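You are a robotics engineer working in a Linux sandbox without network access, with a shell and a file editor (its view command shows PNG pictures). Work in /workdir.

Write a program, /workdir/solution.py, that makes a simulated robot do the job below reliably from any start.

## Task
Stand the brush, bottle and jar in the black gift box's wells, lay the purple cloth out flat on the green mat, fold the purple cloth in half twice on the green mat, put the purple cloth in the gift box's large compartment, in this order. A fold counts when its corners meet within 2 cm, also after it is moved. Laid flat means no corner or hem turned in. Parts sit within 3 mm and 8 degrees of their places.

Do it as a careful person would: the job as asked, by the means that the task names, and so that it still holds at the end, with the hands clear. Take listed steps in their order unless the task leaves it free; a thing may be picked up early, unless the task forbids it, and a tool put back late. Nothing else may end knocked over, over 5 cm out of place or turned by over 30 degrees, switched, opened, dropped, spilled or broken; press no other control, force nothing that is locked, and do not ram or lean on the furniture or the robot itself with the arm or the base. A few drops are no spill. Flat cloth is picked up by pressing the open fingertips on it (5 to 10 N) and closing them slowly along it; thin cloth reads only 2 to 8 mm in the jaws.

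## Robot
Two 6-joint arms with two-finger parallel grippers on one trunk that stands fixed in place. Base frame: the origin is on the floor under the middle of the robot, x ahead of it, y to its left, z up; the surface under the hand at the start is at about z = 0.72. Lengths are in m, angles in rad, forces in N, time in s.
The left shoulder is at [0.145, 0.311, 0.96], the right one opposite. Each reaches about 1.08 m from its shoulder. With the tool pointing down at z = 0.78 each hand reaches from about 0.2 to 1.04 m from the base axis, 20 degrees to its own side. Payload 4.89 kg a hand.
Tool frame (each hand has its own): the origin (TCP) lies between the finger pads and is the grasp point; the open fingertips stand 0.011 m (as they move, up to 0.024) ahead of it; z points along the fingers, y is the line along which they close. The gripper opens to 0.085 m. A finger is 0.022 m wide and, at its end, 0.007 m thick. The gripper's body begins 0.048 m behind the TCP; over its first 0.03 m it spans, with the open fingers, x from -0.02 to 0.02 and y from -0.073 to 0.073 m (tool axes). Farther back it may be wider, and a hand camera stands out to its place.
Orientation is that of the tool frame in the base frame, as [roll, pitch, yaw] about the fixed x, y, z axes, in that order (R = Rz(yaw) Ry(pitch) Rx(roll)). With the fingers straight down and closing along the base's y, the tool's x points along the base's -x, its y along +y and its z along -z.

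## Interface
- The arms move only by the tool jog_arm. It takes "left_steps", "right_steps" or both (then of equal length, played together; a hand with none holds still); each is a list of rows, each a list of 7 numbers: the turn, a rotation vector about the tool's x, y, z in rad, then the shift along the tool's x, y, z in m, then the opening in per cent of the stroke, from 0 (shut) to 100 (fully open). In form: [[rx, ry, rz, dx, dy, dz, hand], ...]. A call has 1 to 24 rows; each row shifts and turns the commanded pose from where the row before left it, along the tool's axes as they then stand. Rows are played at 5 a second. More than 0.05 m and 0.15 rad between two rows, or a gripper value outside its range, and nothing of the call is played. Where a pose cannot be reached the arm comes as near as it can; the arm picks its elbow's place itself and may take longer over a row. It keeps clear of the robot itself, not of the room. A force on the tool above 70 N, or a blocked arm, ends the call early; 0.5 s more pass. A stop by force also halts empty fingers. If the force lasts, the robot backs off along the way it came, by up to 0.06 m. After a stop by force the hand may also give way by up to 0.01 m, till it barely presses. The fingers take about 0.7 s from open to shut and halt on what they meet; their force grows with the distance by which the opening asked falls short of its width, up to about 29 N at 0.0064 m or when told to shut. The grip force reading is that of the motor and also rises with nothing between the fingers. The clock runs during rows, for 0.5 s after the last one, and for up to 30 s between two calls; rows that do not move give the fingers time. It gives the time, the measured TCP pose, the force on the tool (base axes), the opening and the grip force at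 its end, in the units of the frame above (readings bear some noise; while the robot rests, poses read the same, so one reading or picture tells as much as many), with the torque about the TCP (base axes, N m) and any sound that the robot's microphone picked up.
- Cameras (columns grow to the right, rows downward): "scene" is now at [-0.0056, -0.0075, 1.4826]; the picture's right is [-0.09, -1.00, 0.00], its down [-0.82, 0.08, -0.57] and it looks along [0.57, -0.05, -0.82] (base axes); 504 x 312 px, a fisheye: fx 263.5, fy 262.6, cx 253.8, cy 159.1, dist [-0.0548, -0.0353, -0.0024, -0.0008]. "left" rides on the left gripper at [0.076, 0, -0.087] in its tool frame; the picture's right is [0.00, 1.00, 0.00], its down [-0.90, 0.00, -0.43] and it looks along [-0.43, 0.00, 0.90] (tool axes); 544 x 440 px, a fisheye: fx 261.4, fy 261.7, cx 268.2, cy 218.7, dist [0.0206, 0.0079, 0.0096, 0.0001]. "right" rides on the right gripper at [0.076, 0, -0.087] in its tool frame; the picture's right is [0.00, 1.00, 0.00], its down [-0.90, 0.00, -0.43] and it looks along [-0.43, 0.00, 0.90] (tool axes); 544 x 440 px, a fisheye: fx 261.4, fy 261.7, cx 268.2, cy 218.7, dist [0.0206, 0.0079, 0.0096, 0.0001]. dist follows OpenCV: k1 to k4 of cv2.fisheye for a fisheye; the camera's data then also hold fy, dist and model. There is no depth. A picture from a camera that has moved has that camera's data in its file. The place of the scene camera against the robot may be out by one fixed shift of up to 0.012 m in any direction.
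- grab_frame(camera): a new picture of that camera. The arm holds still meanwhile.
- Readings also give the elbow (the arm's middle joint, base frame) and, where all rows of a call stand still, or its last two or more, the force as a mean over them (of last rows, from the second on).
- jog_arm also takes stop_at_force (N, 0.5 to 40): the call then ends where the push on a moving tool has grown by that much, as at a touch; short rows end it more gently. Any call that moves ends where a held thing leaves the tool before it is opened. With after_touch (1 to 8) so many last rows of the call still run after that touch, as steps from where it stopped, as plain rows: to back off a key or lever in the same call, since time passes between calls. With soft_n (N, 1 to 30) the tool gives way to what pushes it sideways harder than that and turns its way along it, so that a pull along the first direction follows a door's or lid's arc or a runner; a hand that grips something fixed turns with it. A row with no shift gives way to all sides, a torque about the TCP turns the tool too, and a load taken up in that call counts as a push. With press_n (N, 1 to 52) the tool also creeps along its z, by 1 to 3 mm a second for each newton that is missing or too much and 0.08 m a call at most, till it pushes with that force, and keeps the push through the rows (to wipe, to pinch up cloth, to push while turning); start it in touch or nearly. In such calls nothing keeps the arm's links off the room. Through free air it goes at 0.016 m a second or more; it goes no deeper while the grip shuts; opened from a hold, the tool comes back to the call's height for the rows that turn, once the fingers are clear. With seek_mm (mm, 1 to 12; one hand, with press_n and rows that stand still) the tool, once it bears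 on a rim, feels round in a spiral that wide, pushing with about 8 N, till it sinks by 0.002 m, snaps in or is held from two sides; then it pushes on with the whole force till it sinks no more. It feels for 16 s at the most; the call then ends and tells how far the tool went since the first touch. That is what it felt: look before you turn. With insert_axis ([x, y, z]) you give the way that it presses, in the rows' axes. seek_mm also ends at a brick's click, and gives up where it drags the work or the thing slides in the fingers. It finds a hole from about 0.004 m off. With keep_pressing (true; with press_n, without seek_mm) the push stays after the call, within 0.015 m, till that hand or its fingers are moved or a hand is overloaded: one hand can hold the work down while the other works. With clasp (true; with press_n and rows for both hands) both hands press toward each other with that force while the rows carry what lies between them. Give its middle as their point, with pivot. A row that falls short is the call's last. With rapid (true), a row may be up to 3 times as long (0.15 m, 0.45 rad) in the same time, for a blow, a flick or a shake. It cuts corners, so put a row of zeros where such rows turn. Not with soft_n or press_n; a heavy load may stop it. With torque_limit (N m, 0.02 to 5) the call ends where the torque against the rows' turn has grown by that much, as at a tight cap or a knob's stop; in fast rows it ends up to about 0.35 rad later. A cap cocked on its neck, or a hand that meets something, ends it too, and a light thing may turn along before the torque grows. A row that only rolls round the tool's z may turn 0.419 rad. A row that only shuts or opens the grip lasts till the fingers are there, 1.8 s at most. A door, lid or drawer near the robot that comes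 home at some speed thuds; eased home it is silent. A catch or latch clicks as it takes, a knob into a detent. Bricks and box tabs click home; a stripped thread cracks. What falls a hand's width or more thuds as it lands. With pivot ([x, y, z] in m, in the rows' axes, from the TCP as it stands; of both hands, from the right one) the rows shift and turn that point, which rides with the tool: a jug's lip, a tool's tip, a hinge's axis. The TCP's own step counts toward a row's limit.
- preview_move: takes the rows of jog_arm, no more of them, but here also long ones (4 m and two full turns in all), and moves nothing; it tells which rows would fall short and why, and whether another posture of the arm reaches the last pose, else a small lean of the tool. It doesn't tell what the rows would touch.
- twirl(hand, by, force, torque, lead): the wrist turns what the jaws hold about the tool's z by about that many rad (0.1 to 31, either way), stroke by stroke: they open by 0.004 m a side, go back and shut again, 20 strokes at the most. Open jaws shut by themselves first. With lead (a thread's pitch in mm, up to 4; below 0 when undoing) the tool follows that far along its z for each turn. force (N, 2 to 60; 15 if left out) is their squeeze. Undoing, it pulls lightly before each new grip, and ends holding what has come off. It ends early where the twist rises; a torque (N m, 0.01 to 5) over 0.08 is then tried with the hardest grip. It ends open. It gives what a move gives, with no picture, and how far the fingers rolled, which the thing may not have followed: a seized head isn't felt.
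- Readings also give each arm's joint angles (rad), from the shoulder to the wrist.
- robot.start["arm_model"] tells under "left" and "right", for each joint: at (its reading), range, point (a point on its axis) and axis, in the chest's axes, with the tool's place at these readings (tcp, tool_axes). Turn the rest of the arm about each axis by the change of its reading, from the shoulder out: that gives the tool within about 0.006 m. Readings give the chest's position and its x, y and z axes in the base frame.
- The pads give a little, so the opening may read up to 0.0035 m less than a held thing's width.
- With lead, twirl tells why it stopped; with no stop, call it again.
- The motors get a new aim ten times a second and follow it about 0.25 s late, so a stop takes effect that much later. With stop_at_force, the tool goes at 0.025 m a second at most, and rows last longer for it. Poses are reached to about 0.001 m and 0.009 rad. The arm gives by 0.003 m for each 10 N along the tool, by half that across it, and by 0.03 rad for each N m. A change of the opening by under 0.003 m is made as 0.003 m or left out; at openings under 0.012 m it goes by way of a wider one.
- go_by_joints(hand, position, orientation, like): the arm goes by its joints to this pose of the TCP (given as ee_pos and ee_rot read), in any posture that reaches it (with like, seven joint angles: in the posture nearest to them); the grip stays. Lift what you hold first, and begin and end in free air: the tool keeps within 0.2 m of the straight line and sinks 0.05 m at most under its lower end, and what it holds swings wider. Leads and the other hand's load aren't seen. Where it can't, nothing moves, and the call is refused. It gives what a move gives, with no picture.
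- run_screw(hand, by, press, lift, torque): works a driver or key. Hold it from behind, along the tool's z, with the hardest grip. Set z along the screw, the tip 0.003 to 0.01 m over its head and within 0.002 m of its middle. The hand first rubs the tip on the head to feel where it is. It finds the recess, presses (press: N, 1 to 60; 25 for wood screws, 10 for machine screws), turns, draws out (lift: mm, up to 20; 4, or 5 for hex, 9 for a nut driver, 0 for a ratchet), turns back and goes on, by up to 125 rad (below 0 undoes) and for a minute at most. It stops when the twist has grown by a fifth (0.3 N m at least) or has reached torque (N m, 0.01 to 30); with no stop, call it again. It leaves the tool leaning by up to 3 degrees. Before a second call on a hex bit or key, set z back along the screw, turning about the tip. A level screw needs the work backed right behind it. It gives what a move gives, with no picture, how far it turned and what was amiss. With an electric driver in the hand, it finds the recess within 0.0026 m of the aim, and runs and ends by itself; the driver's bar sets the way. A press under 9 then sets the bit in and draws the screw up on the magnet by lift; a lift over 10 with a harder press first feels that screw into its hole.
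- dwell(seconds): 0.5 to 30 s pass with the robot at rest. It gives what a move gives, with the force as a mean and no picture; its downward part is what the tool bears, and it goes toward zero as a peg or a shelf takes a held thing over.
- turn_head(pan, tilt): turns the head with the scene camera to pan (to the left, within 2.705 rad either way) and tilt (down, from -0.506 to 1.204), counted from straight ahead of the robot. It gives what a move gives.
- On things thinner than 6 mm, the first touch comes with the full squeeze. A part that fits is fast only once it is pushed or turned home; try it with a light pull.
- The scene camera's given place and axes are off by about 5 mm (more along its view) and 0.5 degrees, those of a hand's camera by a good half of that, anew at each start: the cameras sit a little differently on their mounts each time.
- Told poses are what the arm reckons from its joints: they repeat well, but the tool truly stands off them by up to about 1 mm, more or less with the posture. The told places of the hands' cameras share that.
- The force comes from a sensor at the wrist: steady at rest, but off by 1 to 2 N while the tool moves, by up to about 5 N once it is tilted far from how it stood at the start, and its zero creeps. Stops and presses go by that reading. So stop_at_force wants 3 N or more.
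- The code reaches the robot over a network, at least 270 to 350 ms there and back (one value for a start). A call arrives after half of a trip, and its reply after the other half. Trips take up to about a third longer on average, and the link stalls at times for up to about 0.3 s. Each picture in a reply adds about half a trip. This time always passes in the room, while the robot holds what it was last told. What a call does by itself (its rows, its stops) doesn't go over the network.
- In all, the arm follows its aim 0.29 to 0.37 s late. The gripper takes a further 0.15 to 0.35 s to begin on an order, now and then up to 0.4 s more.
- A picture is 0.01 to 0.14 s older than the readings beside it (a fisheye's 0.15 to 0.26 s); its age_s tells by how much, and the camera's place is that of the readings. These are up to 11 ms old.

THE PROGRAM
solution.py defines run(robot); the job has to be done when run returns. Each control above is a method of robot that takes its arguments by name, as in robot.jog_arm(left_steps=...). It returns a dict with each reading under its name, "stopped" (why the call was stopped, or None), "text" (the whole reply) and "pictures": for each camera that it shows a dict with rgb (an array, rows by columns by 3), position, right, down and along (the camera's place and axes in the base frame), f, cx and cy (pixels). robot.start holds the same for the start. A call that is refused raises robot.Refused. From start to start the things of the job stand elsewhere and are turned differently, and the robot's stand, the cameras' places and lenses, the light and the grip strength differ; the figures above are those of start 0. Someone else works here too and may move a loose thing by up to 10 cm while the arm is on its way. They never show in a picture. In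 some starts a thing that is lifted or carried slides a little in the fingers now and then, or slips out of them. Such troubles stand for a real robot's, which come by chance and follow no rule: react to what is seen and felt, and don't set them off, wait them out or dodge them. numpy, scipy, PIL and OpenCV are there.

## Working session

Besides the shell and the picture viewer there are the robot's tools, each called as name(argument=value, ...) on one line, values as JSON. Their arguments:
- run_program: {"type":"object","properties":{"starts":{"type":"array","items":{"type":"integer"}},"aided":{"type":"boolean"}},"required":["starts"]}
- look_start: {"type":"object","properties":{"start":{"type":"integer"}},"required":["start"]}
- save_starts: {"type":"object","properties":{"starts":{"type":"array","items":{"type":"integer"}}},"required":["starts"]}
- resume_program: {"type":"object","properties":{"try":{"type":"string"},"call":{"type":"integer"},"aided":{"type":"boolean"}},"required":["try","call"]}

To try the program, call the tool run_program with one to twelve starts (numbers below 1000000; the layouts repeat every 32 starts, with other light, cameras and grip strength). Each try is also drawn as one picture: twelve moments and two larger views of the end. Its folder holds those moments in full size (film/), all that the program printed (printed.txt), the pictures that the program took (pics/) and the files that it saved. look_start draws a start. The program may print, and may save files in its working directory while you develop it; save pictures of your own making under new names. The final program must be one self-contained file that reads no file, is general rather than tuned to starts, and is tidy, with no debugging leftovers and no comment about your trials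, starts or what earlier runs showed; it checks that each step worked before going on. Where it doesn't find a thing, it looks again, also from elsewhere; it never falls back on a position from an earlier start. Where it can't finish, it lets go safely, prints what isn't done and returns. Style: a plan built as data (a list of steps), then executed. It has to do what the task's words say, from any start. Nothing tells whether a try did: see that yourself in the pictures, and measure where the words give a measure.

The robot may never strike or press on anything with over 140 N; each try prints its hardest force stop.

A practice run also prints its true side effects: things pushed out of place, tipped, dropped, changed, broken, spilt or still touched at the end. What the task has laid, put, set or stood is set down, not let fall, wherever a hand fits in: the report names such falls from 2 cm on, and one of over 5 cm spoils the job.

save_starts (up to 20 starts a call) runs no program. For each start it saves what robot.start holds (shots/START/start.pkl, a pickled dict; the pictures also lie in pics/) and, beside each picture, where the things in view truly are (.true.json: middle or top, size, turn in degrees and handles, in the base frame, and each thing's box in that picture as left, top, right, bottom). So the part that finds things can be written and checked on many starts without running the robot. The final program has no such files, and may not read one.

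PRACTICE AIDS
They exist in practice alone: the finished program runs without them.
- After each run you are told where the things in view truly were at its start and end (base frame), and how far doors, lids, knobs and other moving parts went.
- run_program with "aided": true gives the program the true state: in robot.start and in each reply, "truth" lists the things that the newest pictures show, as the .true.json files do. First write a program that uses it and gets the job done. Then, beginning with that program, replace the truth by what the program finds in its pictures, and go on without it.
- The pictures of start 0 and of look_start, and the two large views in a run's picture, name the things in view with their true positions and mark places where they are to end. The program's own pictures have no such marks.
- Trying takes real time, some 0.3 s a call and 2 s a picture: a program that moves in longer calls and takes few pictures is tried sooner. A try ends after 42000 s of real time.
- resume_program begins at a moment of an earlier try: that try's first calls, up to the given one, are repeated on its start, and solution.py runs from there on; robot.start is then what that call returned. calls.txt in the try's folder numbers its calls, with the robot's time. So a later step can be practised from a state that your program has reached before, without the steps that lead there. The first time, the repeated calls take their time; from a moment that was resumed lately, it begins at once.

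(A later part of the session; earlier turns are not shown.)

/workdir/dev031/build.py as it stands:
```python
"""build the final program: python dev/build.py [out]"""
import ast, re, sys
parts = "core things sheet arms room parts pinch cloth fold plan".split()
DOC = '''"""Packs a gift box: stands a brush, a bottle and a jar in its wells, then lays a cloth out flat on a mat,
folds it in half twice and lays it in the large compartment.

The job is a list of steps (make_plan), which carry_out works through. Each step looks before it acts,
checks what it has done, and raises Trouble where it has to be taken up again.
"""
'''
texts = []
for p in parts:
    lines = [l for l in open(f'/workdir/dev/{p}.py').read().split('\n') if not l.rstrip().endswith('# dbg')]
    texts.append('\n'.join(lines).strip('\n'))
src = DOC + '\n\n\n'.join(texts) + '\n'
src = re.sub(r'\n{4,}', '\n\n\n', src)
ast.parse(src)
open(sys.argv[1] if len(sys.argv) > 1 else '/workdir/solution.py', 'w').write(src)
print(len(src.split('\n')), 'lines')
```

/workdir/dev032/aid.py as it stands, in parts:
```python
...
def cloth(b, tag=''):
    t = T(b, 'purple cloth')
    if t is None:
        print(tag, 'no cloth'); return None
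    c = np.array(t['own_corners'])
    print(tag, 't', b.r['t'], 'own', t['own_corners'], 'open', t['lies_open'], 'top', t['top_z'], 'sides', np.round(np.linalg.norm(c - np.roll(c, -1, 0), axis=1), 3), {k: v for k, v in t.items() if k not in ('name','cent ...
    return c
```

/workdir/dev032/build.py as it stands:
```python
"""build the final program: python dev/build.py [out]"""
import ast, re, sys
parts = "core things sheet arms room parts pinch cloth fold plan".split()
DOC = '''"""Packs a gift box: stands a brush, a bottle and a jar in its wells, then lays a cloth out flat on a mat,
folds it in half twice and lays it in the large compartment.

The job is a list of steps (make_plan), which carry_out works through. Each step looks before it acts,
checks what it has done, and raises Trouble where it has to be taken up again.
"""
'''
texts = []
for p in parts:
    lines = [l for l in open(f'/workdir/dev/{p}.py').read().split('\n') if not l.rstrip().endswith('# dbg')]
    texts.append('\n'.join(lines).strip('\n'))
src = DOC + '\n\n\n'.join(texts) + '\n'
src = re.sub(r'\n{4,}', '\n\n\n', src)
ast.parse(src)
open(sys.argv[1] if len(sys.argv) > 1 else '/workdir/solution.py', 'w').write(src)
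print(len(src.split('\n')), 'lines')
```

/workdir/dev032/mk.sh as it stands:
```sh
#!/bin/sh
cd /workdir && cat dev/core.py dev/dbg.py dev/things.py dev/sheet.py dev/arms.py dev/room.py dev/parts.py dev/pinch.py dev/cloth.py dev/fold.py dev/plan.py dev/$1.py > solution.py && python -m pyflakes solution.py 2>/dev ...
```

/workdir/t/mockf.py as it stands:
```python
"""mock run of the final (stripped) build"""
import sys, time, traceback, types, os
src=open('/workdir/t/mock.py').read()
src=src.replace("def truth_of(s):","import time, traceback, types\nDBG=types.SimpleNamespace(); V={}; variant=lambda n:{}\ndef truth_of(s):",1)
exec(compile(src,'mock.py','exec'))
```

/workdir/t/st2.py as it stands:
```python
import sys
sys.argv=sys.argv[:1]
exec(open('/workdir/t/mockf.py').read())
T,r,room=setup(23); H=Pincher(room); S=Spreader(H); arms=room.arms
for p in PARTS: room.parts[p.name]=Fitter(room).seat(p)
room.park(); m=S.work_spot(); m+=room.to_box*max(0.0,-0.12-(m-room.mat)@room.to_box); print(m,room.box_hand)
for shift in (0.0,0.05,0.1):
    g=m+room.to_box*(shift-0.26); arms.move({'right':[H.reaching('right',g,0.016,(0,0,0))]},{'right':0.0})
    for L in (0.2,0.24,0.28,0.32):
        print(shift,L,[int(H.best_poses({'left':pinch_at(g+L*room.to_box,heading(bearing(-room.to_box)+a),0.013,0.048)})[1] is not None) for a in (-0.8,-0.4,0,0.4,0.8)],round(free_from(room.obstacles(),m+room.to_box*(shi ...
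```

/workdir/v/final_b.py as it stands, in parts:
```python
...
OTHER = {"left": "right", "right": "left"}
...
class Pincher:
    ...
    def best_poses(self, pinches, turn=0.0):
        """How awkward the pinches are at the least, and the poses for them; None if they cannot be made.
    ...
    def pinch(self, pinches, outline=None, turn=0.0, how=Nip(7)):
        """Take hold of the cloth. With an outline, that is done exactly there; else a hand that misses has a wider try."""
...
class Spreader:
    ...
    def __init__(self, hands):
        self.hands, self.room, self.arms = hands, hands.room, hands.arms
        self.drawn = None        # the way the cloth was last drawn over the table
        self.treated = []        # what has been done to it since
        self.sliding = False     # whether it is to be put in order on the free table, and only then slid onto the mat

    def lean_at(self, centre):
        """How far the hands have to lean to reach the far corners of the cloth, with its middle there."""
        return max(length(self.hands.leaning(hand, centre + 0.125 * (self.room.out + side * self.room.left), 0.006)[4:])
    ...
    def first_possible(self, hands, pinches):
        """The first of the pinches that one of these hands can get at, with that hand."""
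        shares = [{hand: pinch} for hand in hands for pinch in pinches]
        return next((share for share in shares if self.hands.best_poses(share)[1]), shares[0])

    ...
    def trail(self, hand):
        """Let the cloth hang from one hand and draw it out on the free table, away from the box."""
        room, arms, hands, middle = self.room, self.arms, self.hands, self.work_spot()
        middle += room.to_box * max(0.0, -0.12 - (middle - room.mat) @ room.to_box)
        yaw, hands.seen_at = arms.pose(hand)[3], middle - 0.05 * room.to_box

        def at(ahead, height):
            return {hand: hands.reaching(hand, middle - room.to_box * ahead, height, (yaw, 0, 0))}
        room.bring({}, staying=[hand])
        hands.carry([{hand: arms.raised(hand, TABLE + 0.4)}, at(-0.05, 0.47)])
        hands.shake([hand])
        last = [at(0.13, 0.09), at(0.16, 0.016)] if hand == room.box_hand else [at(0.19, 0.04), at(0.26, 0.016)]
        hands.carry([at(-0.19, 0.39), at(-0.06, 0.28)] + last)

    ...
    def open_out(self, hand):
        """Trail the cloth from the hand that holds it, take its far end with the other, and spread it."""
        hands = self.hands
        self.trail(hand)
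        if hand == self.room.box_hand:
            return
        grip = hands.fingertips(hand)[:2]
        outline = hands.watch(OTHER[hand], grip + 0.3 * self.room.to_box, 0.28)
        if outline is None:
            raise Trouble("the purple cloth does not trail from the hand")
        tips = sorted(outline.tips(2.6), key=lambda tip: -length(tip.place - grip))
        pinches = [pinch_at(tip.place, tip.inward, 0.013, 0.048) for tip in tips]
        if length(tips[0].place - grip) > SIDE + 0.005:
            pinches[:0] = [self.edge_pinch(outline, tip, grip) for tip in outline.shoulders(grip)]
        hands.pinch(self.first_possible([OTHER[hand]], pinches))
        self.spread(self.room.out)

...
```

View /workdir/runs/032_start216/film.png

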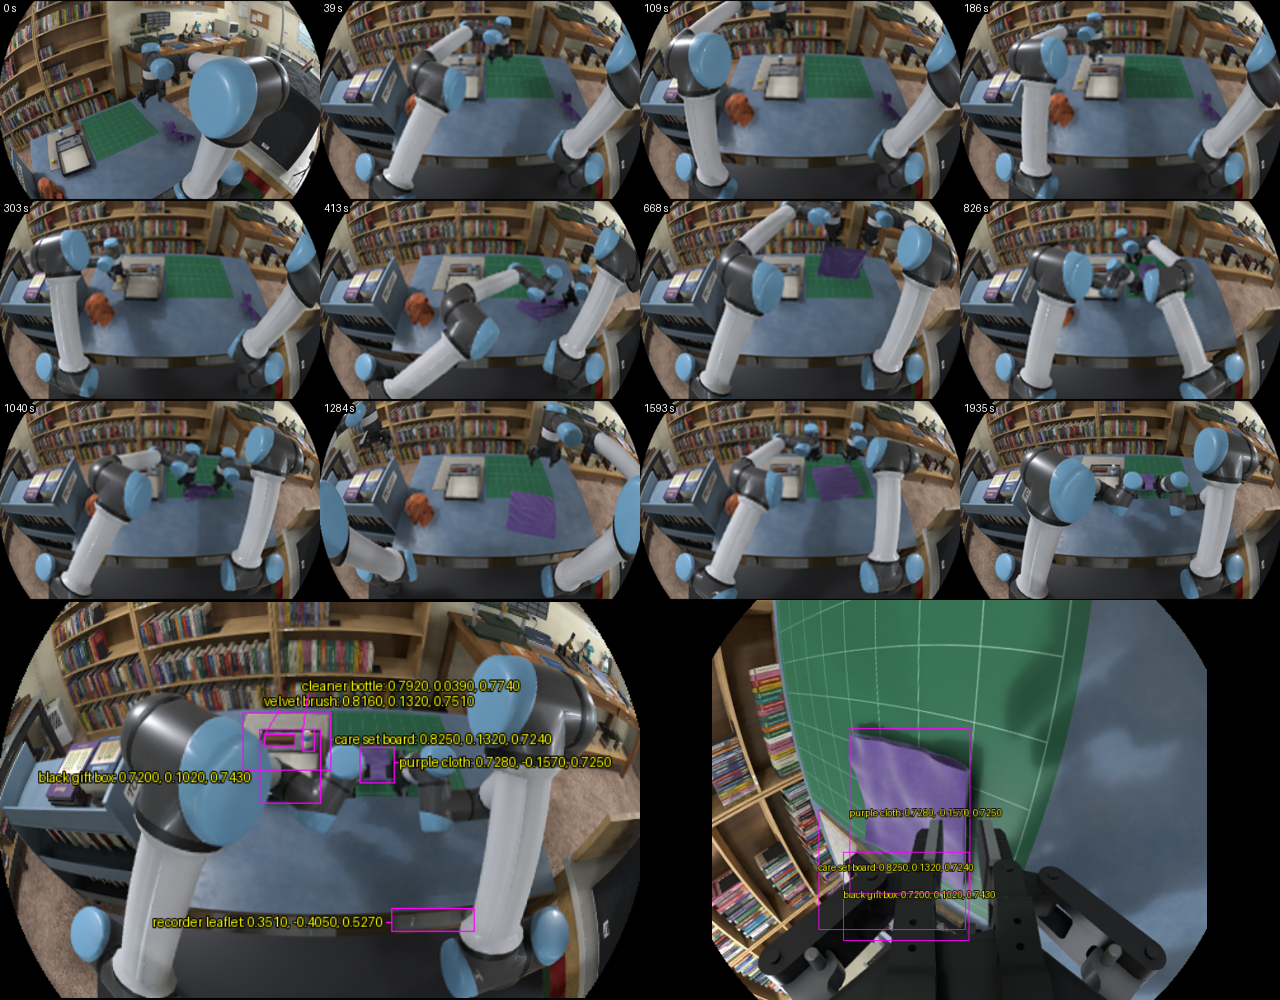

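View /workdir/runs/032_start214/film.png

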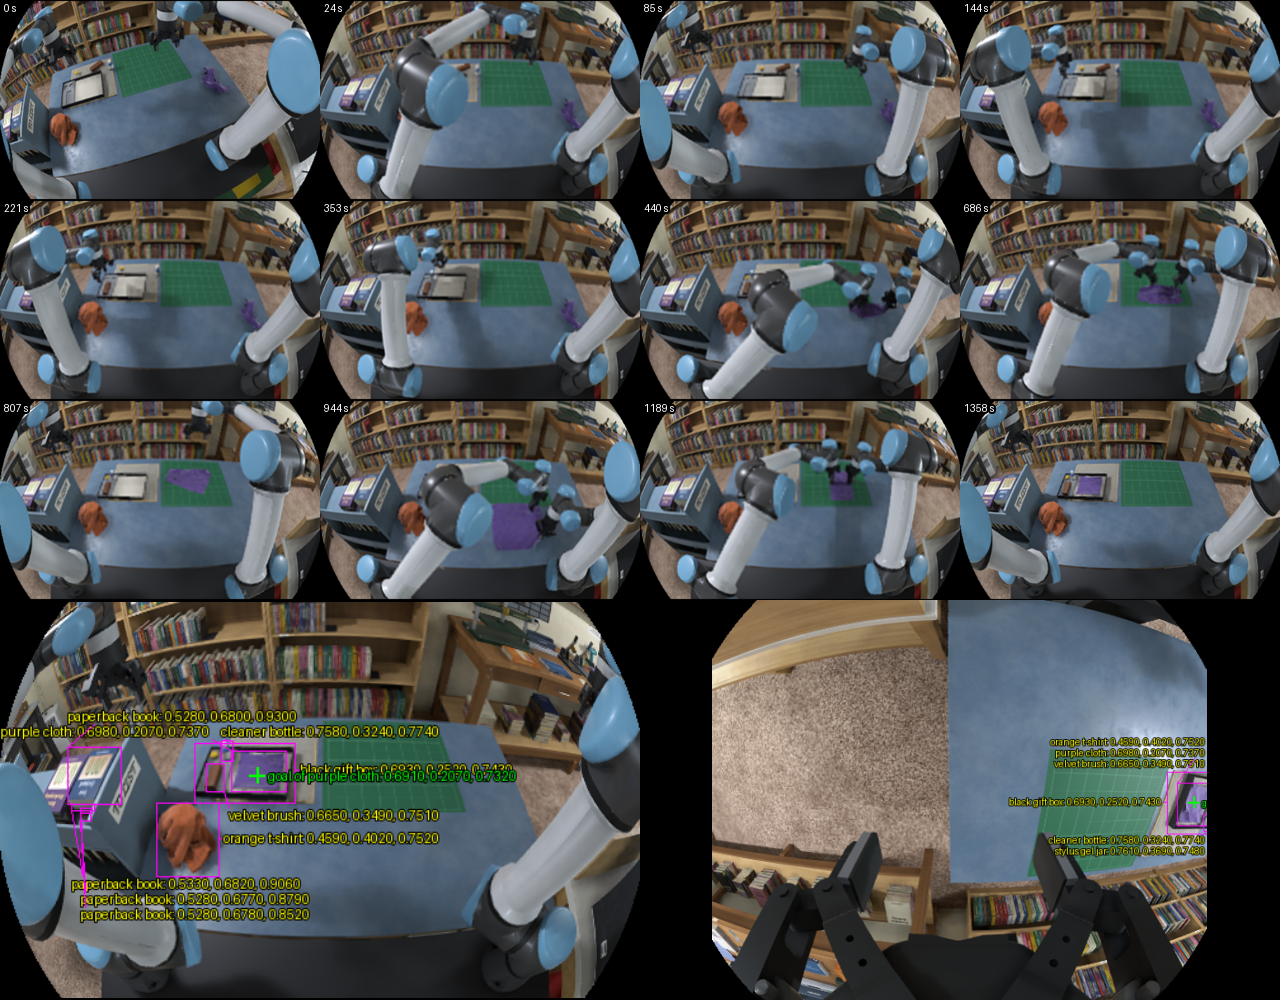

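```bash
cd /workdir; sed -i "s/arms.move({'right':\[H.reaching('right',g,0.016,(0,0,0))\]},{'right':0.0})/(lambda:(lambda:arms.move({'right':[H.reaching('right',g,0.016,(0,0,0))]},{'right':0.0}))())()/" t/st2.py; timeout 20 python t/st2.py 2>&1 | tail -14
```

```text
[ 0.565 -0.45 ] left
0.0 0.2 [0, 0, 0, 0, 0] 0.078
0.0 0.24 [1, 1, 0, 0, 0] 0.078
0.0 0.28 [1, 1, 1, 0, 1] 0.078
0.0 0.32 [1, 1, 1, 1, 1] 0.078
0.05 0.2 [1, 1, 0, 0, 0] 0.032
0.05 0.24 [1, 1, 1, 0, 1] 0.032
0.05 0.28 [1, 1, 1, 1, 1] 0.032
0.05 0.32 [1, 1, 1, 1, 1] 0.032
0.1 0.2 [1, 1, 1, 1, 1] -0.015
0.1 0.24 [1, 1, 1, 1, 1] -0.015
0.1 0.28 [1, 1, 1, 1, 1] -0.015
0.1 0.32 [1, 1, 1, 1, 1] -0.015
```

```bash
cd /workdir; python - <<'E'
def sub(f,a,b):
    s=open(f).read(); assert s.count(a)==1,(f,a); open(f,'w').write(s.replace(a,b))
f='dev/cloth.py'
sub(f,"slid onto the mat\n\n    def lean_at","slid onto the mat\n        self.too_far = False     # whether its trailing end last came to lie out of the other hand's reach\n\n    def lean_at")
sub(f,"if hand == room.box_hand else [at(0.19","if hand == room.box_hand or self.too_far else [at(0.19")
sub(f,"        hands.pinch(self.first_possible([OTHER[hand]], pinches))\n","        share = self.first_possible([OTHER[hand]], pinches)\n        self.too_far = hands.best_poses(share)[1] is None\n        hands.pinch(share)\n")
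E
python dev/build.py; FULL=1 timeout 40 python t/mockf.py 6 > /tmp/m.txt 2>&1; tail -2 /tmp/m.txt | cut -c1-150; grep -q "^6 ok" /tmp/m.txt || { cp v/final_b.py solution.py; echo REVERTED; }; diff v/final_b.py solution.py; grep -c "DBG\|# dbg\|open(\|truth\|time\.time" solution.py; python t/lint.py solution.py | tail -3
```

```text
2318 lines
6 ok 0 t 743 flat 0.024 0.11 | iron 0.237 0.35 | over 0.062 0.00 | f1 0.021 0.68 | f2 0.050 0.62 | even 0.240 0.60 | stow 0.252 0.60 short 0.0 work [ 
1676a1677
>         self.too_far = False     # whether its trailing end last came to lie out of the other hand's reach
1883c1884
<         last = [at(0.13, 0.09), at(0.16, 0.016)] if hand == room.box_hand else [at(0.19, 0.04), at(0.26, 0.016)]
---
>         last = [at(0.13, 0.09), at(0.16, 0.016)] if hand == room.box_hand or self.too_far else [at(0.19, 0.04), at(0.26, 0.016)]
1915c1916,1918
<         hands.pinch(self.first_possible([OTHER[hand]], pinches))
---
>         share = self.first_possible([OTHER[hand]], pinches)
>         self.too_far = hands.best_poses(share)[1] is None
>         hands.pinch(share)
0
unused top []
attrs stored, never read []
longest line 160
```

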